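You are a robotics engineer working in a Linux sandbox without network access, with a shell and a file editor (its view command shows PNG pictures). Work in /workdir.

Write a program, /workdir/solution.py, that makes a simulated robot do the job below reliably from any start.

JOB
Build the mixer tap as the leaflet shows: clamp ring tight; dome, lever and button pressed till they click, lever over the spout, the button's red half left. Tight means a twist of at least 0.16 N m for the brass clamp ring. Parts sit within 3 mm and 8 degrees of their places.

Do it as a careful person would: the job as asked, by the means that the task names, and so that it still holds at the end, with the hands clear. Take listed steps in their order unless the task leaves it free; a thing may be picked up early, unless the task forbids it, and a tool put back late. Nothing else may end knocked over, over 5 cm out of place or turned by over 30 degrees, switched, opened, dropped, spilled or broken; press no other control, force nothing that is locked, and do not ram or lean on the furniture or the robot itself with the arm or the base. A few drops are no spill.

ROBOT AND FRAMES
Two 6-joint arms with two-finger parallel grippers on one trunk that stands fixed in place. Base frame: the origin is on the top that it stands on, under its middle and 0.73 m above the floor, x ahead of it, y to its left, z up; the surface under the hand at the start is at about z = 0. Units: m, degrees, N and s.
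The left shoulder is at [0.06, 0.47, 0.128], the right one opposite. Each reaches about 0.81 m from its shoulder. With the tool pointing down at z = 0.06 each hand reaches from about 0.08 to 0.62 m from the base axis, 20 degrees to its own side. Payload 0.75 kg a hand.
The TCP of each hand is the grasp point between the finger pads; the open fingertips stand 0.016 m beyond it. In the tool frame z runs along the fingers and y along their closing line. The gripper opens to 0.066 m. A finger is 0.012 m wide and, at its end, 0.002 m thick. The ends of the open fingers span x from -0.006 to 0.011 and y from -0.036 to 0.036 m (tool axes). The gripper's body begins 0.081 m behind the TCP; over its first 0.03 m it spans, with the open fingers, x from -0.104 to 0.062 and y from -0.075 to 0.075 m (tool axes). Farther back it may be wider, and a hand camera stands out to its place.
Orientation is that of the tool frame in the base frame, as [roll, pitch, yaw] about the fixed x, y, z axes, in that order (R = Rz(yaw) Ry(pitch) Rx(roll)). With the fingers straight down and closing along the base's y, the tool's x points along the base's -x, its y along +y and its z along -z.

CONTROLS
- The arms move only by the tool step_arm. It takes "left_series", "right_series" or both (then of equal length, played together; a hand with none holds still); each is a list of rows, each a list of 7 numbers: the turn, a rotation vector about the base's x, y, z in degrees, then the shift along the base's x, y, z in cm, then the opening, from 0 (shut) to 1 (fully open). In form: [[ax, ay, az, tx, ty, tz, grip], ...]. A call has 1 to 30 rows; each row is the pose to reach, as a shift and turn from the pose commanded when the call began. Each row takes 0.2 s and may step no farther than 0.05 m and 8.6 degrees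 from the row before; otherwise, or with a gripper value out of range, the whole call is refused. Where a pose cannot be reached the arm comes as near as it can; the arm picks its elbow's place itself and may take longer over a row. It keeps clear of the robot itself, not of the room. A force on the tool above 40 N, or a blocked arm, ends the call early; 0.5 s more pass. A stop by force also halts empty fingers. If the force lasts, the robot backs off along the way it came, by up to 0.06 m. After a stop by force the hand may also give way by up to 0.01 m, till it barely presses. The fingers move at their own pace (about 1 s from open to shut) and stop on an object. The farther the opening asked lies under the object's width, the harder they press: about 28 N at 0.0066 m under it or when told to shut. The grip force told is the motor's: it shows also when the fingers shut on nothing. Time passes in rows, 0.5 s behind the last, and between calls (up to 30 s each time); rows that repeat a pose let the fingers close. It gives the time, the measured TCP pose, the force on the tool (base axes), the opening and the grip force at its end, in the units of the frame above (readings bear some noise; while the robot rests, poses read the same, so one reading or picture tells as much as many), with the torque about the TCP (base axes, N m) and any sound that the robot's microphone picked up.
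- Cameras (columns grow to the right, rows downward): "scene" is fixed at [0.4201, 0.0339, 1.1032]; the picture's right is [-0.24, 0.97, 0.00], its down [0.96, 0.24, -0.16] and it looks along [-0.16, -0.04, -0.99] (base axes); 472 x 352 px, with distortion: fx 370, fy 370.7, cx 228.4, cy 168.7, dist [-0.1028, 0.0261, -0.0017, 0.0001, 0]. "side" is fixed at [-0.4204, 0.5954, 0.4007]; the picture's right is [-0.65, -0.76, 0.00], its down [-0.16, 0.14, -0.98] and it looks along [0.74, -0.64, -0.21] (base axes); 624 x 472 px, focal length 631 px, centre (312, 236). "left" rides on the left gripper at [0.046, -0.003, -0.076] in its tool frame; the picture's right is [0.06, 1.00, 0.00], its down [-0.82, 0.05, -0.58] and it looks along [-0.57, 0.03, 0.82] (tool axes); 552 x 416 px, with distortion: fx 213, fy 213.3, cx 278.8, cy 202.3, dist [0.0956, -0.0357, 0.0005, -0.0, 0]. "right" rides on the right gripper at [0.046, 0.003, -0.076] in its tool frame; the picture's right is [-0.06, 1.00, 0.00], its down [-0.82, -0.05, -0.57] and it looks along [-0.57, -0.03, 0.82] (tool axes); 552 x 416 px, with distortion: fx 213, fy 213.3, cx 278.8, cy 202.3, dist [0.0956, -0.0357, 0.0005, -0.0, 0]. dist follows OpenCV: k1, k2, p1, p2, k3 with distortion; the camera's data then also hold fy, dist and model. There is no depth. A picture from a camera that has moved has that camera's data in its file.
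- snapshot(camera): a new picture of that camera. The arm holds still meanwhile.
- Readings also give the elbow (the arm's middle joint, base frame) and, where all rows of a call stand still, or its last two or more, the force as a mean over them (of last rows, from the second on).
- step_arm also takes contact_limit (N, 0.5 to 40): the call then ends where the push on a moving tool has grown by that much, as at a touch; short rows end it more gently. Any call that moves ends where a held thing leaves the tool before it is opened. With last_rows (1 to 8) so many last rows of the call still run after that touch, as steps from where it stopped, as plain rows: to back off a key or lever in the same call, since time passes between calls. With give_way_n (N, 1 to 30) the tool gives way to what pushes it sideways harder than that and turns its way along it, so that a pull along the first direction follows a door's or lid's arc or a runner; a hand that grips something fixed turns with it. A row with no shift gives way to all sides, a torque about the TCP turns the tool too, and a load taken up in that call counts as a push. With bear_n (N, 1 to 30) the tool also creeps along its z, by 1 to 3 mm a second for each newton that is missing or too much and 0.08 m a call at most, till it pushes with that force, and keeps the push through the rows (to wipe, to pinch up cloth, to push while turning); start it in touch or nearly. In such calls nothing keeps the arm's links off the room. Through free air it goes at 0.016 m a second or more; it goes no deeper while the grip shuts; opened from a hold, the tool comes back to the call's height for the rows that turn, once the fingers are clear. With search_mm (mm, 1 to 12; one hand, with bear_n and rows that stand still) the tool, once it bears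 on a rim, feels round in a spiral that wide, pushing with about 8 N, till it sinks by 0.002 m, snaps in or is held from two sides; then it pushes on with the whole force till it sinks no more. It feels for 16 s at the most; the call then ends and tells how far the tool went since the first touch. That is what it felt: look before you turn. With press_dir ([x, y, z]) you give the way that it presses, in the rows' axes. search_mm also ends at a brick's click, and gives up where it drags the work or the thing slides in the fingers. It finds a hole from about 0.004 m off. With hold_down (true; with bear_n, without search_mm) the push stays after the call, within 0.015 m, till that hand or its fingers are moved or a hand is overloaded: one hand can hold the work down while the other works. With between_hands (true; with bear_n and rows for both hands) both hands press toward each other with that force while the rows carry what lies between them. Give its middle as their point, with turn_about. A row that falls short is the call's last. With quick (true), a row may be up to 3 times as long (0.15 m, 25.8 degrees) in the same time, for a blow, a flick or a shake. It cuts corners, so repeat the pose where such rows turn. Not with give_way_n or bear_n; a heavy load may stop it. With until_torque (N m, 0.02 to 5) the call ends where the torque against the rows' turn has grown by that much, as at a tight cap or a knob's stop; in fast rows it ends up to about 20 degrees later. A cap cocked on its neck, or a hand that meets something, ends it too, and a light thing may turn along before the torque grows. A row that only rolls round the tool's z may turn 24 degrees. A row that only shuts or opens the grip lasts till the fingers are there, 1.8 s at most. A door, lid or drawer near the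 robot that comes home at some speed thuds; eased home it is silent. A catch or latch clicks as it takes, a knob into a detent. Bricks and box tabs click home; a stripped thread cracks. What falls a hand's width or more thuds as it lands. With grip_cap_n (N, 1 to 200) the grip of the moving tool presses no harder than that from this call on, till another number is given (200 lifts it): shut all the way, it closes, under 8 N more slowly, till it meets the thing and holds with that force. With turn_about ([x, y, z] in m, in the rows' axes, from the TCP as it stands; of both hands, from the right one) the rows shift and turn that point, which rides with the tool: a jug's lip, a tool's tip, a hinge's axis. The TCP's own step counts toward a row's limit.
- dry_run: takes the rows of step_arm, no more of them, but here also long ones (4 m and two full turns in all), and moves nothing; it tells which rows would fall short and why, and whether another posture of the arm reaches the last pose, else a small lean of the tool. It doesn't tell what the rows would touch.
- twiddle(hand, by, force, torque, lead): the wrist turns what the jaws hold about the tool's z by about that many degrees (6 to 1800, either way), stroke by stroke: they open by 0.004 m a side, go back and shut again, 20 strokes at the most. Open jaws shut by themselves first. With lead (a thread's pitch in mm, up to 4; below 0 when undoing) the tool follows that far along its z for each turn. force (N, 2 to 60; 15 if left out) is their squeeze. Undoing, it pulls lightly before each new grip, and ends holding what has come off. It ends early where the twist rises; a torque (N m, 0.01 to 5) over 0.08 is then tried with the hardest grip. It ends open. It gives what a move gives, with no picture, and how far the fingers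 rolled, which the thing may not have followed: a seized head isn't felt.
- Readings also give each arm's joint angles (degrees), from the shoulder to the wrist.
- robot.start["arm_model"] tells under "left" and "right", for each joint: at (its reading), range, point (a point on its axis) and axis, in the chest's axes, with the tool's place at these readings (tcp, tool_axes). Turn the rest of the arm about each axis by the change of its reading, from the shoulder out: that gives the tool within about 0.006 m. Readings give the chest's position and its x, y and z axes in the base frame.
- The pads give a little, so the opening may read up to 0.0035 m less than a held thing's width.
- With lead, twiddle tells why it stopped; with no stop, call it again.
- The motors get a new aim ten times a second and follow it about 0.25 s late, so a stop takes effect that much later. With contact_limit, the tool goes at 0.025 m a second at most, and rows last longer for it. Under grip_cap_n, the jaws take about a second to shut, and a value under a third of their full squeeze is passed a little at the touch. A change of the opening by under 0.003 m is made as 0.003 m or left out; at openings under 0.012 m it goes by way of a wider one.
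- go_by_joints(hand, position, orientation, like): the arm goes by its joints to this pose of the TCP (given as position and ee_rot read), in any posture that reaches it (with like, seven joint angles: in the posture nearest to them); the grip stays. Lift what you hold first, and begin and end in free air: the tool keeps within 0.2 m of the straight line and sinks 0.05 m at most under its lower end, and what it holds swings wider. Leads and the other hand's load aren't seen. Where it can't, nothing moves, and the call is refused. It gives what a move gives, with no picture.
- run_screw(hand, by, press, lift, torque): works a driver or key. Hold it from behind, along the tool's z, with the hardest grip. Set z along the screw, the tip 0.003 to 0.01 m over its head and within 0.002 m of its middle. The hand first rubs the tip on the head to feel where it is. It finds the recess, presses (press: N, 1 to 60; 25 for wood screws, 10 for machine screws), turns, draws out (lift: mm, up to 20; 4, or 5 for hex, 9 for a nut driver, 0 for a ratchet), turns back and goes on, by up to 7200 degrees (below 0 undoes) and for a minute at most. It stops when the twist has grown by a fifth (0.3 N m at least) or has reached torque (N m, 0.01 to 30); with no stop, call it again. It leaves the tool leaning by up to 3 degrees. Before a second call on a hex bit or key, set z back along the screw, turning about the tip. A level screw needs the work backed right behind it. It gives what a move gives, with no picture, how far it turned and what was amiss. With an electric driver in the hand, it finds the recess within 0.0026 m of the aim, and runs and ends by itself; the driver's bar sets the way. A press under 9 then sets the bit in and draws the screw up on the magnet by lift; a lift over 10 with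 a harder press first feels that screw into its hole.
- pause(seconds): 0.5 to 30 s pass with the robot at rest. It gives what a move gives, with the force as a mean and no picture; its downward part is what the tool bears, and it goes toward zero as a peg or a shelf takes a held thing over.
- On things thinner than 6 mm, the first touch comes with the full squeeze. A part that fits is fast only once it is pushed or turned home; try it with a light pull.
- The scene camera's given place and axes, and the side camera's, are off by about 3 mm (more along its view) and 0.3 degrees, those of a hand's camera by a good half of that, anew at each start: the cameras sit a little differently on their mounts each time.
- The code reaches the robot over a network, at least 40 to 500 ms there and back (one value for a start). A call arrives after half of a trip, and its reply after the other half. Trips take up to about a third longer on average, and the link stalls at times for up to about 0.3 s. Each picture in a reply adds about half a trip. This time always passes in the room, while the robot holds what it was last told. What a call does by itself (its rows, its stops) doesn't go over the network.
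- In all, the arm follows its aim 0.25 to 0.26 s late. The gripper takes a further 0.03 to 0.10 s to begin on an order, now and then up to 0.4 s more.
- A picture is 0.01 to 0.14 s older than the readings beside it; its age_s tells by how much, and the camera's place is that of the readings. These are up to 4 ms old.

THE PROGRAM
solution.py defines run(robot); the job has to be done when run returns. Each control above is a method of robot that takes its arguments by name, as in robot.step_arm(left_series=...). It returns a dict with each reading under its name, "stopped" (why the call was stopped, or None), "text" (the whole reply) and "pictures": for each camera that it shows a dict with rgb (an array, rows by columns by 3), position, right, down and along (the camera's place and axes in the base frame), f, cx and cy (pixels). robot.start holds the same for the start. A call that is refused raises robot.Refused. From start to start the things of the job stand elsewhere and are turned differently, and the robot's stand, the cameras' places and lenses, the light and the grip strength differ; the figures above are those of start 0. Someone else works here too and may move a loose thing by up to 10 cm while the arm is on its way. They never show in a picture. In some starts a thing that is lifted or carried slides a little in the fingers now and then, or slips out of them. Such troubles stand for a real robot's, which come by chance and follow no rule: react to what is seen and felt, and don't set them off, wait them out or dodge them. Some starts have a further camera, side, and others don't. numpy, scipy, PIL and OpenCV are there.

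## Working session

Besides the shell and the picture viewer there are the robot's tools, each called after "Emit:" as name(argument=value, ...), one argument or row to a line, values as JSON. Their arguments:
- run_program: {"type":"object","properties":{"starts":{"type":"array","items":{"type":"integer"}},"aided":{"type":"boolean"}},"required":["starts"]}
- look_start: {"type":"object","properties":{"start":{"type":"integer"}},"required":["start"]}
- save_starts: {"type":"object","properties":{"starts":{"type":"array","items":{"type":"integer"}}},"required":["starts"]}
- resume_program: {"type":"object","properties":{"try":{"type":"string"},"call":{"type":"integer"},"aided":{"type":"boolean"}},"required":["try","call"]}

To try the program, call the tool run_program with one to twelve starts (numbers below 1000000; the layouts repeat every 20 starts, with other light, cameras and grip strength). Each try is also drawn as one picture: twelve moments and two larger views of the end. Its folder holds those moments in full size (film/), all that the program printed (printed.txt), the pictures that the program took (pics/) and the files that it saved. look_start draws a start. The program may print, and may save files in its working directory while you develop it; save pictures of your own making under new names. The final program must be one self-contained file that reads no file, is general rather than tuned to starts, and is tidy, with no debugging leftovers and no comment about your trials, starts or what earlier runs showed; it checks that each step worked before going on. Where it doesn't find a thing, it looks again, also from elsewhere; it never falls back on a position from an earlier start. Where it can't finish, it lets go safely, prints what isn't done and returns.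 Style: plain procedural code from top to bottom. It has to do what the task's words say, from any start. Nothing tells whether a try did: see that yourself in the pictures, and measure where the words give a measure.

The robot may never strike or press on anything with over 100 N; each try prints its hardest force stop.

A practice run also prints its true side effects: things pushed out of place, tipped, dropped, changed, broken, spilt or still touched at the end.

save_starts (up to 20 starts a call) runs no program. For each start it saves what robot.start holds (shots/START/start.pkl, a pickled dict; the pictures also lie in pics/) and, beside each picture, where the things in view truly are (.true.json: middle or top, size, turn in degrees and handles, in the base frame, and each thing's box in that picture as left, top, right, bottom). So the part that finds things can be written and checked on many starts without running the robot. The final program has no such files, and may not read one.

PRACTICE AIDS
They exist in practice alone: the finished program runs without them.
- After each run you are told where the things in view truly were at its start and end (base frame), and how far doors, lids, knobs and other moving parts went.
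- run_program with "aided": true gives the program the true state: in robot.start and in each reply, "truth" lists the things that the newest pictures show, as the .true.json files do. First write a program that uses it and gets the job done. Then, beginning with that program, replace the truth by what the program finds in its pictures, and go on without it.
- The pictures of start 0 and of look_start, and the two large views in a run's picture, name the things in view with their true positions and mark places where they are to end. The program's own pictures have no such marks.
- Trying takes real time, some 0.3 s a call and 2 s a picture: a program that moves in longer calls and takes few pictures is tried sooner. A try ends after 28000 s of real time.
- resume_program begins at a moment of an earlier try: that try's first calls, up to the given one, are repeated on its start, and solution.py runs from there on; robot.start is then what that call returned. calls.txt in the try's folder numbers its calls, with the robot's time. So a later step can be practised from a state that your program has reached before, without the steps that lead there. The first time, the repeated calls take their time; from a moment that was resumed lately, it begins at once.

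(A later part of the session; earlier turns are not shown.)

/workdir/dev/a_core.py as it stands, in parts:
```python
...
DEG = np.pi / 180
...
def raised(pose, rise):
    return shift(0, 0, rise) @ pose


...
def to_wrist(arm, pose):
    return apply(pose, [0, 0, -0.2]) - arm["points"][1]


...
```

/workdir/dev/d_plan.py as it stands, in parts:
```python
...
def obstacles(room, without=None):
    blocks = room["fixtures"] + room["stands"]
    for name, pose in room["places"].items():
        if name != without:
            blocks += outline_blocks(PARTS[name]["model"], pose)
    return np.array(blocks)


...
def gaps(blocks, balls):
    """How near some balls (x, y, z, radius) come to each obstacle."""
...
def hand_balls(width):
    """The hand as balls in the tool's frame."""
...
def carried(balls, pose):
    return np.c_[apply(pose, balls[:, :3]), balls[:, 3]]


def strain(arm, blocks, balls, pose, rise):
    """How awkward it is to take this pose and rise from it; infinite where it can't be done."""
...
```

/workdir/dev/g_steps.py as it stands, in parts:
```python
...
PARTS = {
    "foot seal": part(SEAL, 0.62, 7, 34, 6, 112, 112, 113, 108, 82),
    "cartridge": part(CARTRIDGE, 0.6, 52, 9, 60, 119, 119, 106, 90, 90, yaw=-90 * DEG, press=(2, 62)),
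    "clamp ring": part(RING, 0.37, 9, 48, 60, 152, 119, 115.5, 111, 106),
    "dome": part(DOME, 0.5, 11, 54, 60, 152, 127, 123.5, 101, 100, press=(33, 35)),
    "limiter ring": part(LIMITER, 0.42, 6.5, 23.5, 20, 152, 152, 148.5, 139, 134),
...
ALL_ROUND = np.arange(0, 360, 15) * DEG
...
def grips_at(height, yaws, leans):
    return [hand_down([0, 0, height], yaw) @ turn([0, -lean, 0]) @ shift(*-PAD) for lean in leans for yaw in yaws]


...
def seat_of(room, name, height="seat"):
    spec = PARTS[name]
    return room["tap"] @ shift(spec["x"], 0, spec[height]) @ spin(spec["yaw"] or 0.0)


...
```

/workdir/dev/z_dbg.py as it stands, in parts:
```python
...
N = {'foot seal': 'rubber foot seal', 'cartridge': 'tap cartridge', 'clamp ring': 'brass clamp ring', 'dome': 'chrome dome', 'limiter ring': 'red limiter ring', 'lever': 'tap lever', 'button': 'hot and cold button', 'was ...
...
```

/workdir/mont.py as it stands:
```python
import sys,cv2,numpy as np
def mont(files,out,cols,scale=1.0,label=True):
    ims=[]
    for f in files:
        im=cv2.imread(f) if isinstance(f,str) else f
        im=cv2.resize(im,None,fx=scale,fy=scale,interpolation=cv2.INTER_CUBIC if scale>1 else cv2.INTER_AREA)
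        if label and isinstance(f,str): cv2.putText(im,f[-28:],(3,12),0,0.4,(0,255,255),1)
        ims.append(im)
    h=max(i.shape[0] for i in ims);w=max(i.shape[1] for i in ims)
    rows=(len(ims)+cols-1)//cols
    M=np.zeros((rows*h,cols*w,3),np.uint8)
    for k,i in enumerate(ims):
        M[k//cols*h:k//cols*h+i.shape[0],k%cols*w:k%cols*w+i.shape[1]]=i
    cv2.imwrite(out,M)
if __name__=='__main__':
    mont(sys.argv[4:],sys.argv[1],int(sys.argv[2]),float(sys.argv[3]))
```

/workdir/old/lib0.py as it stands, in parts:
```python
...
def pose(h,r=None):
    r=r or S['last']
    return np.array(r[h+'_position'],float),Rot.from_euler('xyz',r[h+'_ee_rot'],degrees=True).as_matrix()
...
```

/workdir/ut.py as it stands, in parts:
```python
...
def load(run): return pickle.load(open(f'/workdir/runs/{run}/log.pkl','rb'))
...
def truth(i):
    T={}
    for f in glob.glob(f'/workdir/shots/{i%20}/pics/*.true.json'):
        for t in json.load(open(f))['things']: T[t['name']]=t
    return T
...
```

```bash
cd /workdir && sed -n 330,612p dev/g_steps.py; cat dev/z_dbg.py; cat mk.sh; cat x0.py | head -60
```

```text
    """Brings the held part to the goal, by the look of both. Gives the goal as the arm reckons it."""
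    view, offset = look_at_tap(arm)
    sight_held(arm, view)
    name = arm["held"]["name"]
    if name in GUIDES:
        guide, height = GUIDES[name]
        view["in the way"] = [(PARTS[name]["model"], view["tool"] @ arm["held"]["pose"]), (BODY, room["tap"])]
        pose, share = fit_part(view, PARTS[guide]["model"], room["places"][guide], leeway((0.8, 0.8, 0.2), (0.1, 0.1, 1)))
        trace("guide", share, difference(pose, room["places"][guide])[:2] / MM, vs(guide, pose))
        pose = pose if share > 0.4 else room["places"][guide]
        goal = shift(*(apply(pose, [0, 0, height]) - room["tap"][:3, 3])[:2]) @ goal
    goal = inverse(offset) @ goal
    if tilt(held_pose(arm)) > 15 * DEG:
        raise Setback("it has turned in the fingers")
    if tilt(held_pose(arm)) > 2.5 * DEG:
        move(arm, raised(goal, 0.005) @ inverse(arm["held"]["pose"]), 0.008)
    settle(arm, goal, arm["held"]["pose"], 0.5 * MM, 2 * MM)
    return goal


def put_on(room, arm, goal):
    """Takes the held part to the tap and lowers it into its place, feeling round where it stands on a rim."""
    held = arm["held"]
    name, spec = held["name"], PARTS[held["name"]]
    travel(room, arm, at_height(goal, spec["over"] + 0.02) @ inverse(held["pose"]))
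    sight_held(arm, look_at_tap(arm)[0])
    if spec["over"] > spec["gate"] + 0.01:
        settle(arm, at_height(goal, spec["over"] + 0.015), held["pose"], 1.5 * MM, 8 * MM)
    move(arm, at_height(goal, spec["gate"] + 0.012) @ inverse(held["pose"]), 0.008)
    settle(arm, at_height(goal, spec["gate"] + 0.006), held["pose"], 1.5 * MM, 3 * MM)
    for x, y in ((0, 0), (0, 0), (1, 0), (-1, 0), (0, 1), (0, -1), (2, 1), (-2, -1), (-1, 2), (1, -2)):
        aim, clicks = line_up(room, arm, shift(x * MM, y * MM) @ at_height(goal, spec["gate"] + 0.003)), arm["clicks"]
        dip(arm, held_pose(arm)[2, 3] - max(spec["release"], spec["gate"] - 0.0055))
        if name == "cartridge":
            sink(arm, at_height(aim, spec["seat"] - 0.004) @ inverse(held["pose"]), 28)
        sight_held(arm, look(arm))
        trace("dip", held_pose(arm)[2, 3], arm["push"])
        if held_pose(arm)[2, 3] < spec["inside"]:
            if name == "button":
                sink(arm, raised(true_pose(arm), -0.008), 30)
            elif name != "cartridge" and held_pose(arm)[2, 3] > spec["release"] + 0.004:
                sink(arm, at_height(aim, spec["release"]) @ inverse(held["pose"]), TOUCH)
            else:
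                ease_off(arm)
            trace("sunk", held_pose(arm)[2, 3])
            if arm["clicks"] > clicks or held_pose(arm)[2, 3] < spec["release"] + (0.002 if name == "button" else 0.016):
                return let_go(room, arm)
        settle(arm, raised(aim, 0.002), held["pose"], 2 * MM, 2 * MM)
    raise Setback("it does not go in")


def let_go(room, arm):
    """Opens the fingers and lifts them clear of the part."""
    name, width = arm["held"]["name"], arm["held"]["width"]
    pose = room["places"][name] = held_pose(arm)
    arm["held"] = None
    set_grip(arm, width + 0.011)
    move(arm, within_reach(arm, at_height(true_pose(arm), highest(name, pose) + 0.032)), 0.012)


def free_places(room, name, pose):
    """This pose of the part at clear spots of the table, turned every way."""
    spots = [np.array([x, y, 0, 0]) for x in np.arange(0.1, 0.5, 0.06) for y in np.arange(-0.36, 0.37, 0.06)]
    blocks = obstacles(room, name)[1:]
    spots.sort(key=lambda spot: -min(gaps(blocks, spot[None]).min(), 0.1) + 0.1 * np.hypot(spot[0] - 0.3, abs(spot[1]) - 0.25))
    return [(shift(*spot[:2]) @ spin(yaw) @ pose, 0.04) for spot in spots[:14] for yaw in ALL_ROUND[::2]]


def put_down(room, arm, goal):
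    travel(room, arm, raised(goal, 0.025) @ inverse(arm["held"]["pose"]))
    settle(arm, raised(goal, 0.005), arm["held"]["pose"], 0.01, 2 * MM)
    dip(arm, held_pose(arm)[2, 3] - goal[2, 3] + 1 * MM)
    let_go(room, arm)


def set_upright(room, name):
    """Takes a fallen part with the hand leaning one way and puts it down leaning the other way. An
    upturned part that cannot be turned far enough in one go is laid on its side."""
    pose, spec = room["places"][name], PARTS[name]
    height, width = (0.025, 0.035) if name == "cartridge" else (spec["pad"] - 0.002 * (spec["pad"] < 0.008), spec["width"])
    yaws = [yaw for yaw in grip_yaws(name) if abs((pose @ spin(yaw))[2, 1]) < 0.3]
    for left in np.array([0, 15, 30, 45, 90]) * DEG:
        options = []
        for sign in (1, -1):
            for yaw in yaws:
                rest = spin(yaw) @ turn([0, sign * left, 0]) @ spin(-yaw) @ shift(0, 0, -height)
                rest = raised(rest, 0.008 * (FALLEN < left < 80 * DEG) - lowest(name, rest))
                options.append((grips_at(height, [yaw], sign * ((tilt(pose) + left) / 2 + np.array([-8, -4, 0, 4, 8]) * DEG)), spin(-yaw) @ rest))
        for grips, rest in options:
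            try:
                arm, grip, goal = plan(room, name, min(0.066, width + 0.02), grips, (pose, 0.05), free_places(room, name, rest))
            except Setback:
                continue
            take(room, arm, name, grip, width)
            return put_down(room, arm, goal)
    raise Setback("no hand can set it upright")


def bring(room, name):
    """Picks the part up and puts it on the tap."""
    spec, pose, seat = PARTS[name], room["places"][name], seat_of(room, name, "release")
    if tilt(pose) < FALLEN:
        grips = grips_at(spec["pad"], grip_yaws(name), LEANS)
        if spec["yaw"] is None:
            pose = room["places"][name] = pose @ spin(heading(seat) - heading(pose))
    else:
        grips = grips_at(spec["pad"], [0, np.pi], np.array([-40, -47, -55, 47, 55]) * DEG)
    goals = [(seat @ spin(yaw), spec["over"] + 0.02 - spec["release"]) for yaw in (ALL_ROUND if spec["yaw"] is None else [0])]
    arm, grip, goal = plan(room, name, min(0.066, spec["width"] + 0.02), grips, (pose, 0.05), goals)
    take(room, arm, name, grip, spec["width"])
    put_on(room, arm, goal)


def press_home(room, name):
    """Pushes the part down with the fingertips, till it clicks or takes the whole force."""
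    spec, pose = PARTS[name], room["places"][name]
    width, height = spec["press"]
    upright = shift(*apply(pose, [0, 0, height]))
    arm, grip, _ = plan(room, name, width, grips_at(0.004, ALL_ROUND, LEANS),
                        (raised(upright, 0.02), 0), [(raised(upright, 0.02), 0)])
    touch = upright @ grip
    arm["grip"] = width / 0.066
    travel(room, arm, at_height(touch, max(touch[2, 3], spec["over"] + 0.01) + 0.02))
    set_grip(arm, width, grip_cap_n=200)
    move(arm, raised(touch, 0.012), 0.01)
    touch = inverse(look_at_tap(arm)[1]) @ touch
    settle(arm, raised(touch, 0.003), level=2 * MM)
    dip(arm, 0.008)
    sink(arm, raised(touch, spec["seat"] - pose[2, 3] - 0.006), 33)
    trace("pressed", true_pose(arm)[2, 3] - touch[2, 3] + pose[2, 3], arm["clicks"])
    move(arm, raised(touch, 0.022), 0.012)


def screw_down(room):
    """Turns the clamp ring clockwise, stroke by stroke; True once it is tight."""
    axis = room["tap"][:3, 3]
    arm = min(room["arms"], key=lambda one: np.linalg.norm(one["points"][1] - axis))
    start = hand_down(axis + [0, 0, 0.131], bearing(arm, axis) + 120 * DEG) @ shift(-1 * MM)
    arm["grip"] = 1.0
    travel(room, arm, within_reach(arm, raised(start, 0.045)), "cartridge")
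    clockwise = -np.sign(forward(arm, arm["joints"])[1][5, 5]) * np.eye(6)[5]
    twist = 0.0
    for _ in range(8):
        move(arm, raised(start, 0.002), 0.012)
        settle(arm, start, near=1 * MM, level=2 * MM)
        set_grip(arm, 0, grip_cap_n=200)
        if abs(arm["width"] - PARTS["clamp ring"]["width"]) > 5 * MM:
            raise Setback("the fingers did not get round it")
        before = fine_joints(arm)
        if not drive(arm, before + clockwise * 228 * DEG, until_torque=0.2):
            for _ in range(8):
                play_rows(arm, [[0, 0, 0, 0, 0, -k * DEG] for k in (1, 2)])
                twist = max(twist, arm["twist"])
                if twist > 0.36:
                    break
        trace("stroke", (fine_joints(arm) - before) @ clockwise / DEG, twist)
        set_grip(arm, 0.066)
        if twist > 0.26:
            break
    move(arm, within_reach(arm, raised(true_pose(arm), 0.045)), 0.012)
    return twist > 0.26


def spare_place(room, arm):
    """Where the held part can be put down: upright if possible, else as it hangs."""
    name, pose = arm["held"]["name"], held_pose(arm)
    hanging = shift(*-pose[:2, 3], -lowest(name, pose)) @ pose
    for rest in (np.eye(4), hanging):
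        try:
            return plan(room, None, arm["width"] + 0.011, [inverse(arm["held"]["pose"])], None,
                        free_places(room, name, rest), [arm])[2]
        except Setback:
            continue
    raise Setback("there is no place to put it down")


def recover(room):
    """After a setback: lifts the hand at work, and puts down what it still holds."""
    for arm in room["arms"]:
        if arm["parked"]:
            continue
        ease_off(arm)
        held = arm["held"]
        if held and arm["width"] < 3 * MM:
            room["places"][held["name"]] = raised(held_pose(arm), -lowest(held["name"], held_pose(arm)))
            held = arm["held"] = None
        if not held and arm["grip"] == 0:
            set_grip(arm, arm["width"] + 0.02)
        pose = true_pose(arm)
        height = 0.2 if apart(pose, room["tap"]) < 0.07 else 0.1
        if held and apart(pose, room["tap"]) < 0.07:
            height = pose[2, 3] + PARTS[held["name"]]["over"] + 0.01 - lowest(held["name"], held_pose(arm))
        if pose[2, 3] < height:
            move(arm, within_reach(arm, at_height(pose, height)), 0.012)
        if held:
            put_down(room, arm, spare_place(room, arm))


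# ---------------------------------------------------------------- the job

def is_placed(room, name, pose):
    """Whether the part sits on the tap so that it only has to be pressed or screwed home."""
    spec, error = PARTS[name], difference(pose, seat_of(room, name))
    if name == "foot seal":
        return np.hypot(*error[:2]) < 4 * MM
    return np.hypot(*error[:2]) < 3.5 * MM and pose[2, 3] < min(spec["inside"], spec["release"] + 0.012) + 1 * MM \
        and tilt(pose) < 8 * DEG and (spec["yaw"] is None or abs(wrapped(heading(pose) - heading(seat_of(room, name)))) < (6 if name == "button" else 12) * DEG)


def fasten(room, name):
    """Presses or screws the placed part home; True if it is fast."""
    def clicked():
        return sum(arm["clicks"] for arm in room["arms"]) > CLICKING.index(name)
    if name == "clamp ring":
        return screw_down(room)
    if name == "cartridge" and room["places"][name][2, 3] > PARTS[name]["seat"] + 0.0035:
        press_home(room, name)
        return False
    if name in CLICKING and not clicked():
        press_home(room, name)
        return clicked()
    return True


def advance(room, name, near_tap):
    """Finds where the part is and does the next thing that it needs; True once it is fast."""
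    pose = sight_on_tap(room, name) if near_tap else None
    if pose is None:
        pose = locate(room, name)
        if name == "cartridge" and tilt(pose) < FALLEN:
            pose = find_lug(room, pose)
    room["places"][name] = pose
    if is_placed(room, name, pose):
        return fasten(room, name)
    if tilt(pose) > FALLEN and name != "waste rod":
        set_upright(room, name)
    else:
        bring(room, name)
    return False


def fit(room, name):
    """One step of the leaflet. It goes on from whatever it finds till the part is fast; False if it never is."""
    near_tap = troubled = False
    for _ in range(16):
        try:
            if troubled:
                recover(room)
            troubled = False
            if advance(room, name, near_tap and (name not in room["places"]
                                                 or apart(room["places"][name], seat_of(room, name)) < 0.06)):
                room["places"][name] = at_height(room["places"][name], PARTS[name]["seat"])
                return True
        except (Setback, room["robot"].Refused) as setback:
            print(f"{name}: {setback}")
            trace("SETBACK", name, setback)
            troubled = True
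        near_tap = True
        if room["lost"].count(name) > 1:
            break
    return False


def main(robot):
    tap = np.eye(4)
    arms = [new_arm(robot, name, tap) for name in ("left", "right")]
    room = {"robot": robot, "tap": tap, "arms": arms, "fixtures": robot_blocks(arms), "stands": [], "places": {},
            "done": [], "looks": [], "found": [], "lost": [], "scene offset": np.eye(4)}
    trace("room", room)
    try:
        survey(room)
        for name in PARTS:
            trace("STEP", name)
            if not fit(room, name):
                recover(room)
                break
            room["done"].append(name)
        for arm in arms:
            park(room, arm)
    except (Setback, robot.Refused) as setback:
        print("Stopped:", setback)
    missing = [name for name in PARTS if name not in room["done"]]
    print("Not done: " + ", ".join(missing) if missing else "The tap is built.")


# ---- development only
import pickle, copy
np.set_printoptions(suppress=True, precision=1, linewidth=200)
LOG = []
TRACE = open('trace.txt', 'w')
VIEWS = []
ROOMS = {}
TRUTH = {}
FIRST = {}
STATE = dict(calls=0, tag='')
def trace(*a):
    if a[0] == 'room': STATE['room'] = a[1]; return
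    if a[0] == 'STEP': STATE['tag'] = a[1]; ROOMS[a[1]] = (STATE['calls'], copy.deepcopy({k: ([{p: q for p, q in x.items() if p != 'robot'} for x in v] if k == 'arms' else v) for k, v in STATE['room'].items() if k != 'robot'}))
    print('[%d]' % STATE['calls'], *[float('%.3g' % x if abs(x) > .2 else '%.4f' % x) if isinstance(x, (float, np.floating)) else x for x in a], file=TRACE, flush=True)
class Spy:
    def __init__(s, robot):
        s.r = robot; s.start = robot.start; s.Refused = robot.Refused
        for t in robot.start.get('truth') or []: TRUTH[t['name']] = t
    def __getattr__(s, n):
        def f(**k):
            r = getattr(s.r, n)(**k)
            STATE['calls'] += 1
            if STATE['calls'] > 1100: raise SystemExit('too many calls')
            for t in r.get('truth') or []: TRUTH[t['name']] = t; FIRST.setdefault(t['name'], t)
            STATE['truth'] = r.get('truth')
            LOG.append((STATE['calls'], n, k, {a: b for a, b in r.items() if a != 'pictures'}))
            extra = [l for l in r['text'].split('\n') if not l.startswith(('time_s', 'left_', 'right_', 'chest', 'left joints', 'right joints', 'taken', 'stops so far', 'head pan'))]
            if extra or r['stopped']: trace('   >>', n, r['stopped'] if not extra else '', ' | '.join(extra)[:400])
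            if n == 'snapshot' and k['camera'] in ('scene', 'side'):
                VIEWS.append(dict(view=as_view(r['pictures'][k['camera']]), cam=k['camera'], call=STATE['calls'], truth=r.get('truth'), tag=STATE['tag']))
            return r
        return f
_look = look
def look(arm):
    v = _look(arm)
    VIEWS.append(dict(view=dict(v, rgb=v['rgb'].astype(np.uint8)), cam=arm['name'], call=STATE['calls'], truth=STATE['truth'], tag=STATE['tag'], arm=copy.deepcopy({k: x for k, x in arm.items() if k not in ('robot', 'other', 'room')})))
    return v
def dump():
    for v in VIEWS:
        v['view'] = {k: (x.astype(np.uint8) if k == 'rgb' else x) for k, x in v['view'].items() if k in ('rgb', 'pose', 'focal', 'centre', 'dist', 'read', 'joints', 'width', 'tool')}
    pickle.dump(dict(log=LOG, views=VIEWS, rooms=ROOMS), open('log.pkl', 'wb'))
def run(robot):
    try: main(Spy(robot))
    finally: dump()
N = {'foot seal': 'rubber foot seal', 'cartridge': 'tap cartridge', 'clamp ring': 'brass clamp ring', 'dome': 'chrome dome', 'limiter ring': 'red limiter ring', 'lever': 'tap lever', 'button': 'hot and cold button', 'waste rod': 'pop-up waste rod'}
def tpose(n, t=None):
    t = t or TRUTH[N[n]]
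    return shift(*t['centre'][:2], (t['foot_top_z'][0] + t['foot_top_z'][1] - PARTS[n]['model']['corners'][:, 2].max()) / 2) @ spin(t['yaw'] * DEG) @ shift(0, .031 * (n == 'lever') - .0015 * (n == 'cartridge'), 0)
def vs(n, pose):
    t = [t for t in STATE.get('truth') or [] if t['name'] == N[n]]
    if not t or N['waste rod'] not in FIRST: return ''
    rod = FIRST[N['waste rod']]['centre']; tap = shift(rod[0] - .08, rod[1] + .2)
    W = STATE['room']['tap'] @ inverse(tap); t = t[0]
    if t['tilt'] > 30: return 'ERR %s | true tilt %d' % ((apply(pose, PARTS[n]['model']['middle'] + [0, -.031 * (n == 'lever'), 0]) - apply(W, t['centre'])) / MM, t['tilt'])
    T = W @ tpose(n, t); h = shift(*PARTS[n]['model']['middle'])
    return 'ERR %s yaw %.0f | true %s tilt %d' % ((pose @ h - T @ h)[:3, 3] / MM, 0 if PARTS[n]['yaw'] is None else wrapped(heading(pose) - heading(T)) / DEG, (tpose(n, t)[:3, 3] - tap[:3, 3]) / MM, t['tilt'])
def revive(robot, run, call):
    """the room as it was at a snapshot call (or STEP) of an earlier run"""
    L = pickle.load(open('/workdir/runs/%s/log.pkl' % run, 'rb'))
    name, (c0, room) = max(((n, x) for n, x in L['rooms'].items() if x[0] <= call), key=lambda x: x[1][0])
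    for V in L['views']:
        for t in V['truth'] or []: FIRST.setdefault(t['name'], t)
        if c0 < V['call'] <= call and 'arm' in V:
            room['arms'][V['cam'] == 'right'] = V['arm']; room['arms'][V['cam'] != 'right']['parked'] = True
    for arm in room['arms']:
        arm.update(robot=robot, tap=room['tap']); take_readings(arm, dict(robot.start, heard=''))
    STATE.update(room=room, calls=0, tag=name)
    return room
#!/bin/bash
cat dev/[a-y]_*.py dev/z_dbg.py "$@" > solution.py
RUN,CALL,ANG,OFFS='019_start66',595,8,[(0,0),(1,0),(-1,0),(0,1),(0,-1),(2,0),(-2,0),(0,2),(0,-2),(-1,-1),(0,0)]
```

```bash
cd /workdir && cat ed.py ut.py res.py tr.sh; cat x1.py; ls runs | tail -20
```

```text
class F:
    def __init__(s,n):
        import glob
        s.p=glob.glob('/workdir/dev/%s*'%n)[0];s.s=open(s.p).read()
    def __enter__(s): return s
    def __exit__(s,t,*a):
        if t is None: open(s.p,'w').write(s.s)
    def rep(s,a,b):
        assert a in s.s,a
        s.s=s.s.replace(a,b)
    def fn(s,name,text=''):
        import re
        m=re.search(r'^def %s\(.*?(?=^\S|\Z)'%name,s.s,re.S|re.M);assert m,name
        m2=re.search(r'^def %s\([^\n]*\n.*?(?=^\S|\Z)'%name,s.s,re.S|re.M)
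        end='\n\n\n' if m2.end()<len(s.s) else '\n'
        s.s=s.s[:m2.start()]+(text.strip('\n')+end if text else '')+s.s[m2.end():]
import sys,pickle,glob,json,os
import numpy as np,cv2
from mont import mont
for f in sorted(glob.glob('/workdir/dev/[a-y]_*.py')): exec(compile(open(f).read(),f,'exec'))
np.set_printoptions(suppress=True,precision=1,linewidth=200)
VERB=[0]
def trace(*a):
    if VERB[0]: print(*a)
def load(run): return pickle.load(open(f'/workdir/runs/{run}/log.pkl','rb'))
def fl(v):
    v=dict(v);v['rgb']=v['rgb'].astype(np.float32);return v
def zoom(v,c,r,out=380,pts=None,gain=1,text=None,px=None):
    uv=project(v,np.array(c,float)) if len(c)==3 else np.array(c,float)
    if len(c)==3: r=r*v['focal'][0]/apply(inverse(v['pose']),c)[2]
    s=out/(2*r);M=np.array([[s,0,out/2-s*uv[0]],[0,s,out/2-s*uv[1]]])
    im=cv2.warpAffine(np.clip(v['rgb'][...,::-1]*float(gain),0,255).astype(np.uint8),M,(out,out),flags=cv2.INTER_CUBIC)
    for P,col in zip([project(v,p) for p in pts or []]+list(px or []),[(0,255,0),(255,0,255),(0,255,255),(0,0,255)]):
        for q in (P*s+M[:,2]):
            if np.abs(q).max()<2000: cv2.circle(im,tuple(np.round(q*16).astype(int)),14,col,-1,cv2.LINE_AA,4)
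    if text: cv2.putText(im,str(text),(3,13),0,0.42,(0,255,255),1)
    return im
def truth(i):
    T={}
    for f in glob.glob(f'/workdir/shots/{i%20}/pics/*.true.json'):
        for t in json.load(open(f))['things']: T[t['name']]=t
    return T
exec(open('/workdir/dev/z_dbg.py').read().split('finally: dump()')[1]);TRUTH={};STATE={}
def tr(V,n):
    t=[t for t in V['truth'] or [] if t['name']==N.get(n,n)]
    return t[0] if t else None
"""res.py NNN : outcome per start from the log"""
from ut import *
import re
for d in sorted(glob.glob('runs/%s_*'%sys.argv[1]),key=lambda s:int(s.split('start')[1])):
    T=open(d+'/trace.txt').read().split('\n')
    sb=[re.sub(r'SETBACK ','',l)[:70] for l in T if 'SETBACK' in l]
    steps=[l.split()[0] for l in T if 'STEP' in l]
    dips={};tag=''
    for l in T:
        if 'STEP' in l: tag=l.split()[2][:3]
        if '] dip' in l: dips[tag]=dips.get(tag,0)+1
    st=[float(l.split()[2]) for l in T if '] stroke' in l]
    print(d[5:],open(d+'/calls.txt').read().split('\n')[-2],'|',open(d+'/printed.txt').read().strip().split('\n')[-1][:60],'| dips',*dips.values(),'| turn',sum(st),'|',''.join(steps))
    if sb: print('    ',*sb)
#!/bin/bash
# tr.sh run from [to]
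awk -v a=${2:-0} -v b=${3:-99999} '{n=substr($1,2)+0; if(n>=a&&n<=b)print}' runs/$1/trace.txt | tr -s ' ' | sed 's/\[ /[/g; s/ \]/]/g; s/-0\. /0 /g; s/\. / /g' | cut -c1-220
def jiggle(arm, angle):
    axis = arm["read"][:3, 2]
    play_rows(arm, [np.r_[0, 0, 0, k * angle * axis] for k in (1, 1, 0, -1, -1, 0, 1, 1, 0, -1, -1, 0)])
def main(robot):
    room = revive(robot, RUN, CALL)
    arm = [a for a in room['arms'] if a['held']][0]; held = arm['held']; name = held['name']; spec = PARTS[name]
    goal = seat_of(room, name)
    if spec['yaw'] is None: goal = goal @ spin(heading(held_pose(arm)) - heading(goal))
    for x, y in OFFS:
        move(arm, at_height(held_pose(arm), spec['gate'] + 0.008) @ inverse(held['pose']), 0.005)
        settle(arm, at_height(goal, spec['gate'] + 0.006), held['pose'], 2 * MM, 2 * MM)
        aim = line_up(room, arm, shift(x * MM, y * MM) @ at_height(goal, spec["gate"] + 0.003))
        dip(arm, held_pose(arm)[2, 3] - max(spec["release"], spec["gate"] - 0.0055))
        sight_held(arm, look(arm)); a = vs(name, held_pose(arm)).split('|')[1]; p = arm['push']
        jiggle(arm, ANG * DEG); p2 = arm['push']
        dip(arm, held_pose(arm)[2, 3] - max(spec["release"], spec["gate"] - 0.0055))
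        sight_held(arm, look(arm))
        print((x, y), a, p, p2, '->', vs(name, held_pose(arm)).split('|')[1], 'est %.1f' % (held_pose(arm)[2, 3] / MM), arm['push'])
016_start51
016_start52
016_start53
016_start54
016_start55
016_start56
016_start57
016_start58
016_start59
017_start61
017_start66
018_start0
019_start61
019_start66
019_start71
019_start72
020_start66
021_start66
022_start66
023_start66
```

```bash
cd /workdir && for s in 61 66 71 72; do echo == $s; grep STEP runs/019_start$s/trace.txt | tr '\n' ' '; echo; done; ./tr.sh 019_start61 430 | cut -c1-220 | head -30
```

```text
== 61
[33] STEP foot seal [67] STEP cartridge [160] STEP clamp ring [238] STEP dome [320] STEP limiter ring [358] STEP lever [429] STEP button [586] STEP waste rod 
== 66
[33] STEP foot seal [73] STEP cartridge [126] STEP clamp ring [229] STEP dome [370] STEP limiter ring [407] STEP lever [523] STEP button 
== 71
[33] STEP foot seal [68] STEP cartridge [142] STEP clamp ring [216] STEP dome [319] STEP limiter ring [352] STEP lever [443] STEP button 
== 72
[39] STEP foot seal [77] STEP cartridge [176] STEP clamp ring [276] STEP dome [325] STEP limiter ring [369] STEP lever [429] STEP button 
[432] inspect button 0.0 0.715 0.757 tilt 0.014 ERR [0.1 -0.3 0.] yaw -1 | true [88 -144 0.] tilt 0
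[432] inspect button 45.0 0.541 0.596 tilt 45.0 ERR [5.3 1.3 0.8] yaw -9 | true [88 -144 0.] tilt 0
[432] plan right 5.65 lean 31.0 yaws -33.1 45.1
[435] sight 0.858 0.789 ERR [0.7 0.1 0.] yaw -1 | true [88 -144 0.] tilt 0
[437] sight 0.819 0.875 ERR [0.8 -0.2 0.] yaw 0 | true [88 -144 0.] tilt 0
[444] sight 0.674 0.707 ERR [0.9 -0.3 -0.] yaw 0 | true [88 -144 0.] tilt 0
[447] held 0.53 [0.2 -0.3 -0.6 0.4 0.4 -4.5] ERR [1.6 -0.4 -0.8] yaw -4 | true [88 -147 44.5] tilt 1
[450] held 0.578 [0.2 0.4 -0.3 -0.2 0.2 4.2] ERR [2.5 0.8 -0.2] yaw 0 | true [-3 0 184.5] tilt 1
[454] held 0.638 [0.2 0.2 -0.2 -0.2 0.4 2.] ERR [2.8 0.9 -0.4] yaw 2 | true [-2 0 173.5] tilt 1
[454] guide 0.457 [1.1 0.1] ERR [1.2 0.2 0.1] yaw -0 | true [0 0 135.] tilt 0
[470] held 0.517 [0.1 0 -0.2 -0.1 0.1 2.3] ERR [2.3 0.7 0.] yaw 2 | true [0 2 164.] tilt 1
[470] dip 0.1641 4.6
[476] held 0.698 [0.2 0.1 -0.1 -0.3 0.6 2.3] ERR [2.5 0.8 -0.1] yaw 3 | true [-1 -1 171.] tilt 1
[476] guide 0.403 [0.8 -0.1] ERR [0.8 -0.1 0.] yaw 0 | true [0 0 135.] tilt 0
[493] held 0.586 [0.3 0.2 0.5 -0.3 0.3 0.3] ERR [2.1 1.5 -0.2] yaw 1 | true [-2 0 165.] tilt 2
[493] dip 0.165 5.0
[502] held 0.56 [0.3 0.3 0.7 -0.3 0.4 1.7] ERR [2.3 0.7 -0.1] yaw 1 | true [-3 0 172.] tilt 1
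[502] guide 0.459 [0.6 0.] ERR [0.7 0.1 0.] yaw -0 | true [0 0 135.] tilt 0
[512] held 0.534 [0.2 0.2 0.7 -0.3 0.4 0.8] ERR [2 0.6 -0.2] yaw 1 | true [1 1 165.] tilt 1
[512] dip 0.1648 5.9
[521] held 0.543 [0.3 0.2 0.7 -0.2 0.4 1.8] ERR [2.3 0.3 -0.1] yaw 2 | true [-1 -1 173.5] tilt 1
[521] guide 0.492 [0.9 0.] ERR [1 0.1 0.] yaw -0 | true [0 0 135.] tilt 0
[536] held 0.543 [0.2 0.1 0.8 -0.3 0.3 0.3] ERR [1.9 0.7 -0.3] yaw 0 | true [-2 1 165.] tilt 2
[536] dip 0.1648 4.7
[542] held 0.552 [0.3 0.3 0.7 -0.3 0.5 0.5] ERR [2.4 0.4 -0.] yaw 0 | true [-2 0 171.5] tilt 1
[542] guide 0.446 [0.7 -0.1] ERR [0.8 0 0.] yaw -0 | true [0 0 135.] tilt 0
[557] held 0.509 [0.2 0.2 0.8 -0.3 0.5 0.7] ERR [2.2 0.9 -0.1] yaw 1 | true [-1 0 163.5] tilt 2
[557] dip 0.1634 5.4
[566] sunk 0.1591
[568] plan left 1.32 lean 15.0 yaws 90.0 90.0
```

```bash
cd /workdir && cat ov.py sv.py; ./tr.sh 019_start61 358 429| cut -c1-200;  ./tr.sh 019_start61 566 | cut -c1-200 | head -20
```

```text
"""ov.py run calls... : held/fitted pose overlays (pose of the next view's arm state)"""
from ut import *
L=load(sys.argv[1]);Vs=[v for v in L['views'] if 'arm' in v];ims=[]
for c in map(int,sys.argv[2:]):
    i=[k for k,v in enumerate(Vs) if v['call']==c][0];v=fl(Vs[i]['view']);h=Vs[i+1]['arm']['held'] or Vs[i]['arm']['held']
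    m=PARTS[h['name']]['model'];P=v['tool']@h['pose'];e=visible_edges(v,m,P)[0]
    ims.append(zoom(v,middle_of(h['name'],P),.045,420,gain=1.3,pts=[apply(P,e)],text='%d n=%d'%(c,len(e))))
mont(ims,'v/m.png',3,1)
"""sv.py run [from [to]] : montage of the hand views of a run, zoomed round the TCP"""
from ut import *
def show(run,sel=None,r=110,cols=5,size=330,out='v/m.png',gain=1.3,c=(279,160)):
    V=[v for v in load(run)['views'] if v['cam'] in('left','right') and (sel is None or sel(v))]
    mont([zoom(fl(v['view']),c,r,size,gain=gain,text='%d %s'%(v['call'],v['tag'])) for v in V],out,cols,1)
if __name__=='__main__':
    a=sys.argv;lo=int(a[2]) if len(a)>2 else 0;hi=int(a[3]) if len(a)>3 else 1e9
    show(a[1],lambda v:lo<=v['call']<=hi,r=int(a[4]) if len(a)>4 else 110)
[358] on tap 0.651 0.583 [-0.9 0.4 1.1 -0.2 -0.2 -0.] ERR [-0.9 0.4 1.1] yaw 0 | true [0 0 134.] tilt 0
[358] STEP lever
[358] plan right 0.401 lean 0.0 yaws 30.0 30.0
[362] inspect lever 0.0 0.785 0.598 tilt 0.0531 ERR [0.3 -0.6 -0.] yaw 0 | true [51.7 -326.9 0.] tilt 0
[362] inspect lever 146.0 0.622 0.521 tilt 146.0 ERR [-0.3 -1.8 2.2] yaw 2 | true [51.7 -326.9 0.] tilt 0
[362] inspect lever -146.0 0.661 0.337 tilt 146.0 ERR [-1.3 -6.7 2.3] yaw 10 | true [51.7 -326.9 0.] tilt 0
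[362] inspect lever 180.0 0.698 0.524 tilt 180.0 ERR [1.2 -0.2 0.] yaw 2 | true [51.7 -326.9 0.] tilt 0
[362] plan right 3.36 lean 25.0 yaws 11.2 -150.0
[364] SETBACK lever it has moved
[366] plan right 0.0604 lean 0.0 yaws -30.0 -30.0
[368] inspect lever 0.0 0.679 0.602 tilt 0.0226 ERR [0.4 -0.4 -0.] yaw -28 | true [1.6 -371.2 0.] tilt 0
[368] inspect lever 90.0 0.72 0.416 tilt 90.0 ERR [6.8 1.4 7.] yaw -27 | true [1.6 -371.2 0.] tilt 0
[368] inspect lever -90.0 0.635 0.37 tilt 90.0 ERR [7.8 -3.9 7.] yaw -10 | true [1.6 -371.2 0.] tilt 0
[368] inspect lever 146.0 0.815 0.379 tilt 146.0 ERR [5.2 0 2.3] yaw -8 | true [1.6 -371.2 0.] tilt 0
[368] plan right 3.36 lean 25.0 yaws -33.3 -150.0
[370] SETBACK lever it has moved
[372] plan right 0.0011 lean 0.0 yaws 30.0 30.0
[374] inspect lever 0.0 0.81 0.573 tilt 0.0302 ERR [0.1 -0.6 0.] yaw 2 | true [1.6 -371.2 0.] tilt 0
[374] inspect lever 90.0 0.64 0.333 tilt 90.0 ERR [2.2 0.1 7.] yaw -17 | true [1.6 -371.2 0.] tilt 0
[374] inspect lever 146.0 0.698 0.56 tilt 146.0 ERR [-0.5 -1.5 2.2] yaw 3 | true [1.6 -371.2 0.] tilt 0
[374] inspect lever -146.0 0.691 0.33 tilt 146.0 ERR [-3.9 -3.9 2.3] yaw 15 | true [1.6 -371.2 0.] tilt 0
[374] inspect lever 180.0 0.747 0.506 tilt 180.0 ERR [1.7 -0.3 0.] yaw 3 | true [1.6 -371.2 0.] tilt 0
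[374] plan right 3.35 lean 25.0 yaws -2.89 -150.0
[376] sight 0.693 0.638 ERR [1 -0.6 -0.] yaw 2 | true [1.6 -371.2 0.] tilt 0
[378] sight 0.7 0.557 ERR [0.6 -0.6 -0.] yaw 2 | true [1.6 -371.2 0.] tilt 0
[384] sight 0.783 0.514 ERR [0.7 0.9 -0.3] yaw -1 | true [1.6 -371.2 0.] tilt 0
[387] held 0.551 [-0.4 -0.1 -3.1 -0.3 -1 2.7] ERR [0.7 0.2 -2.2] yaw 2 | true [0.6 -371.2 42.5] tilt 1
[390] held 0.545 [-0.2 0.3 -0.9 0.3 0.3 -1.3] ERR [0.3 -0.8 -0.6] yaw 0 | true [-5 1.5 172.5] tilt 2
[392] held 0.534 [-0.2 0.3 -0.9 0.4 0.3 -1.3] ERR [0.1 -1.1 -0.6] yaw 0 | true [1 1 151.] tilt 2
[404] held 0.54 [-0.2 0.3 -1 0.4 0.3 -1.3] ERR [0.4 -0.9 -0.8] yaw 0 | true [-1 1 142.] tilt 1
[404] dip 0.1413 1.2
[406] sunk 0.1354
[408] plan left 0.975 lean 15.0 yaws -45.0 -45.0
[412] on tap 0.901 0.481 [0.1 0 2 -0.2 -0.2 1.7] ERR [0.1 -0.9 0.5] yaw 2 | true [0 1 136.5] tilt 1
[412] plan left 0.508 lean 10.0 yaws -45.0 -45.0
[427] >> step_arm heard: snap
[428] pressed 0.1373 2
[429] STEP button
[429] plan right 1.24 lean 18.0 yaws 30.0 30.0
[566] sunk 0.1591
[568] plan left 1.32 lean 15.0 yaws 90.0 90.0
[572] on tap 0.781 0.684 [0.5 -0.1 1.3 0 0 -2.1] ERR [0.5 -0.1 -0.7] yaw -0 | true [0 0 161.] tilt 0
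[572] plan left 0.782 lean 10.0 yaws -45.0 -45.0
[583] >> step_arm heard: snap
[585] pressed 0.1632 3
[586] STEP waste rod
[586] plan right 0.4 lean 0.0 yaws 45.0 45.0
[589] plan right 0.0267 lean 0.0 yaws 45.0 45.0
[591] inspect waste rod 0.0 0.845 0.4 tilt 0.0236 ERR [-1.4 -1.2 -0.] yaw 0 | true [80 -200 4.] tilt 0
[591] SETBACK waste rod no hand can get at it
[592] plan right 0.0671 lean 0.0 yaws -15.0 -15.0
[594] plan right 0.233 lean 0.0 yaws -15.0 -15.0
[596] inspect waste rod 0.0 0.886 0.34 tilt 0.0328 ERR [-3.3 0.7 -0.] yaw 0 | true [80 -200 4.] tilt 0
[596] SETBACK waste rod no hand can get at it
[597] plan right 0.0 lean 0.0 yaws 45.0 45.0
[599] plan right 0.0082 lean 0.0 yaws 45.0 45.0
[601] inspect waste rod 0.0 0.874 0.453 tilt 0.0114 ERR [-0.4 -1.1 0.] yaw 0 | true [80 -200 4.] tilt 0
[601] SETBACK waste rod no hand can get at it
[602] plan right 0.0671 lean 0.0 yaws -15.0 -15.0
```

```bash
cd /workdir && cat > t1.py <<'E'
from ut import *
L=load('019_start61');room=L['rooms']['waste rod'][1]
for a in room['arms']: a['tap']=room['tap']
print(room['tap'][:3,3])
name='waste rod';spec=PARTS[name];seat=seat_of(room,name,'release');pose=room['places'][name]
blocks=obstacles(room,name);balls=hand_balls(.034)
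for arm in room['arms']:
  for lean in [0,18,25,31,37,43,50,56]:
    g=grips_at(spec['pad'],ALL_ROUND,[lean*DEG])
    s=[strain(arm,blocks,balls,pose@x,.05) for x in g]
    t=[strain(arm,blocks,balls,seat@x,.04) for x in g]
    st=[max(np.linalg.norm(to_wrist(arm,raised(seat@x,u))) for u in (0,.04)) for x in g]
    print(arm['name'],lean,'src',min(s),'goal',min(t),np.argmin(t)*15,'stretch',min(st),np.argmin(st)*15)
    if arm['name']=='right': print('   ',[(k*15,int(st[k]*1000),int(gaps(blocks,carried(balls,seat@x)).min()*1000)) for k,x in enumerate(g) if st[k]<.62])
E
python3 t1.py; for r in runs/01[0-6]_start{1,13,14,41,53,54}; do [ -d $r ] && echo $r; done
```

```text
[0.4 0.1 0. ]
left 0 src inf goal inf 0 stretch 0.6149539649233705 135
left 18 src inf goal 3.104693139355374 0 stretch 0.5568821993170285 315
left 25 src inf goal 3.808370988047021 0 stretch 0.5311312483163109 315
left 31 src inf goal 4.898615430278551 240 stretch 0.5089833597346576 315
left 37 src inf goal 4.931469441226018 240 stretch 0.48702964580221936 315
left 43 src inf goal 5.244548007866122 240 stretch 0.4655549587778459 315
left 50 src inf goal 5.8681060720324805 240 stretch 0.4415374582503174 315
left 56 src 5.5961666956720135 goal 6.604433257581754 240 stretch 0.42225365248623203 315
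right 0 src 0.07850826002183585 goal inf 0 stretch 0.68734232449545 240
    []
right 18 src 0.4130209886380122 goal inf 0 stretch 0.628800941206752 60
    []
right 25 src 0.7969886158948887 goal inf 0 stretch 0.6030924444814593 60
    [(30, 610, -8), (45, 603, -8), (60, 603, -8), (75, 608, -3)]
right 31 src 1.2260021080833146 goal inf 0 stretch 0.5811253874704143 60
    [(15, 605, -4), (30, 590, -10), (45, 581, -11), (60, 581, -10), (75, 588, -3), (90, 602, -1)]
right 37 src 1.7479400184425806 goal inf 0 stretch 0.5594991324123721 60
    [(0, 614, -3), (15, 589, -7), (30, 570, -12), (45, 560, -15), (60, 559, -9), (75, 568, -3), (90, 585, -2), (105, 610, 0)]
right 43 src 2.365916343775094 goal inf 0 stretch 0.5385057546700747 60
    [(0, 603, -13), (15, 573, -12), (30, 551, -13), (45, 539, -19), (60, 538, -8), (75, 548, -5), (90, 569, -1), (105, 597, 2)]
right 50 src 3.2398335144822856 goal 6.9465969166747294 105 stretch 0.5152425007589699 60
    [(0, 590, -21), (15, 556, -12), (30, 530, -15), (45, 516, -19), (60, 515, -8), (75, 527, -4), (90, 551, -1), (105, 584, 3)]
right 56 src 4.101854753112662 goal 7.113881992578068 105 stretch 0.49675503991811604 60
    [(0, 580, -21), (15, 543, -12), (30, 514, -15), (45, 498, -19), (60, 496, -11), (75, 510, -3), (90, 537, 0), (105, 573, 3), (120, 615, 4)]
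runs/014_start1
runs/014_start14
runs/015_start41
runs/016_start53
runs/016_start54
```

```bash
cd /workdir && for r in 014_start1 014_start14 015_start41 016_start53 016_start54; do echo == $r; ls runs/$r | tr '\n' ' '; grep -A4 'STEP waste' runs/$r/trace.txt | cut -c1-200; done; grep -n -i 'rod\|LEANS' old/dev_014/*.py | cut -c1-200 | head -30; python3 - <<'E'
from ut import *
for i in range(20):
    T=truth(i);r=T[N['waste rod']]['centre'];print(i,round(r[0]-.08,3),round(r[1]+.2,3))
E
```

```text
== 014_start1
calls.txt film film.png log.pkl pics printed.txt solution.py trace.txt == 014_start14
calls.txt film film.png log.pkl pics printed.txt solution.py trace.txt == 015_start41
calls.txt film film.png log.pkl pics printed.txt solution.py trace.txt == 016_start53
calls.txt film film.png log.pkl pics printed.txt solution.py trace.txt == 016_start54
calls.txt film film.png log.pkl pics printed.txt solution.py trace.txt old/dev_014/a_core.py:1:"""Builds the mixer tap: seal, cartridge, clamp ring, dome, limiter ring, lever, button, rod.
old/dev_014/a_core.py:30:    pose[:3, :3] = cv2.Rodrigues(np.array(vector, float))[0]
old/dev_014/b_model.py:48:    return dict(solid=cv2.erode(solid, np.ones((3, 3), np.uint8)).astype(bool),
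old/dev_014/b_model.py:72:ROD = shape([(0, 0, GREY, 0), (3, 0, ANY, 1), (3, 74, ANY, 0), (7, 77, ANY, 0), (7, 89, GREY, 1), (0, 90, GREY, 0)],
old/dev_014/d_plan.py:18:    """The board, the spout, the body and the rod's tube."""
old/dev_014/e_find.py:8:               ((0, 7, 18, 60), (57, 7, 18, 60))]   # body, spout and the rod's tube, as slabs
old/dev_014/e_find.py:9:ROD_IN_STAND = 0.004   # the height of its foot
old/dev_014/e_find.py:146:    """The leaflet, which leans back from its foot, as obstacles; none if the view does not show it."""
old/dev_014/e_find.py:165:            poses.append(raised(pose, ROD_IN_STAND * (name == "waste rod" and angle == 0) - lowest(name, pose)))
old/dev_014/g_steps.py:24:    "waste rod": part(ROD, 83, 14, 60, 62, 60, 42, 18, x=50),
old/dev_014/g_steps.py:30:LEANS = np.array([0, 10, -10, 18, -18, 25, -25, 31, 37]) * DEG
old/dev_014/g_steps.py:33:def grips_at(height, yaws, leans):
old/dev_014/g_steps.py:34:    return [hand_down([0, 0, height], yaw) @ turn([0, -lean, 0]) @ shift(*-PAD) for lean in leans for yaw in yaws]
old/dev_014/g_steps.py:164:    arm, grip, _ = plan(room, name, width, grips_at(height + 0.004, ALL_ROUND, LEANS),
old/dev_014/g_steps.py:230:    grips = grips_at(spec["pad"], ALL_ROUND[::6] if name == "cartridge" else ALL_ROUND, LEANS)
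old/dev_014/m1.py:11:    p,share=fit_part(view,s['model'],T,leeway(2,.3,.1 if name!='waste rod' else 1,.1 if s['yaw'] is None else 4))
old/dev_014/m1.py:14:    rod=TRUTH['pop-up waste rod']['centre'];tap=shift(round((rod[0]-.115)/.05)*.05+.035,round((rod[1]+.2)/.05)*.05,0)
old/dev_014/m2.py:8:    rod=TRUTH['pop-up waste rod']['centre'] if 'pop-up waste rod' in TRUTH else [.415,-.2]
old/dev_014/m2.py:9:    tap=shift(round((rod[0]-.115)/.05)*.05+.035,round((rod[1]+.2)/.05)*.05,0)
old/dev_014/m2.py:13:    rod=TRUTH['pop-up waste rod']['centre'];tap[:]=shift(round((rod[0]-.115)/.05)*.05+.035,round((rod[1]+.2)/.05)*.05,0)
old/dev_014/z_dbg.py:42:N = {'foot seal': 'rubber foot seal', 'cartridge': 'tap cartridge', 'clamp ring': 'brass clamp ring', 'dome': 'chrome dome', 'limiter ring': 'red limiter ring', 'lever': 'tap l
0 0.335 0.0
1 0.385 0.05
2 0.185 0.0
3 0.185 0.05
4 0.285 0.05
5 0.335 0.0
6 0.185 0.05
7 0.335 0.0
8 0.335 0.1
9 0.235 0.0
10 0.185 -0.05
11 0.185 0.05
12 0.235 0.0
13 0.385 0.05
14 0.385 -0.05
15 0.285 0.1
16 0.335 0.0
17 0.335 0.0
18 0.285 0.05
19 0.285 0.05
```

```bash
cd /workdir && for r in 014_start1 014_start13 014_start14 014_start8; do echo == $r; grep plan runs/$r/trace.txt | tail -2| cut -c1-200; tail -2 runs/$r/printed.txt | cut -c1-200; done; diff <(sed -n 1,95p old/dev_014/d_plan.py) <(sed -n 1,95p dev/d_plan.py) | cut -c1-170
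```

```text
== 014_start1
[383] plan right 3.0897 lean 25.0 yaws 29.0 -105.0
[396] plan right 5.6967 lean 31.0 yaws -47.0 30.0
                        ~~~~~~~~~~~~~~^^^^^^^^^^^^^^^^^
KeyError: 'lever'
== 014_start13
== 014_start14
[536] plan right 0.7702 lean 10.0 yaws 45.0 45.0
[553] plan right 3.6579 lean 10.0 yaws 30.0 -0.0
SETBACK lever stopped in row 1 (right hand): the force on the to
SETBACK lever stopped in row 3 (right hand): the held thing left
== 014_start8
[397] plan left 0.0006 lean 0.0 yaws -60.0 -60.0
[414] plan left 5.4849 lean 37.0 yaws -60.0 -150.0
24c24
<     blocks = list(room["fixtures"])
---
>     blocks = room["fixtures"] + room["stands"]
93c93
<             first = strain(arm, blocks, balls, source[0] @ grip, source[1]) + 0.4 * arm["parked"]
---
>             first = 0.4 * arm["parked"] + (strain(arm, blocks, balls, source[0] @ grip, source[1]) if source else 0)grep: runs/014_start13/trace.txt: No such file or directory
tail: cannot open 'runs/014_start13/printed.txt' for reading: No such file or directory
```

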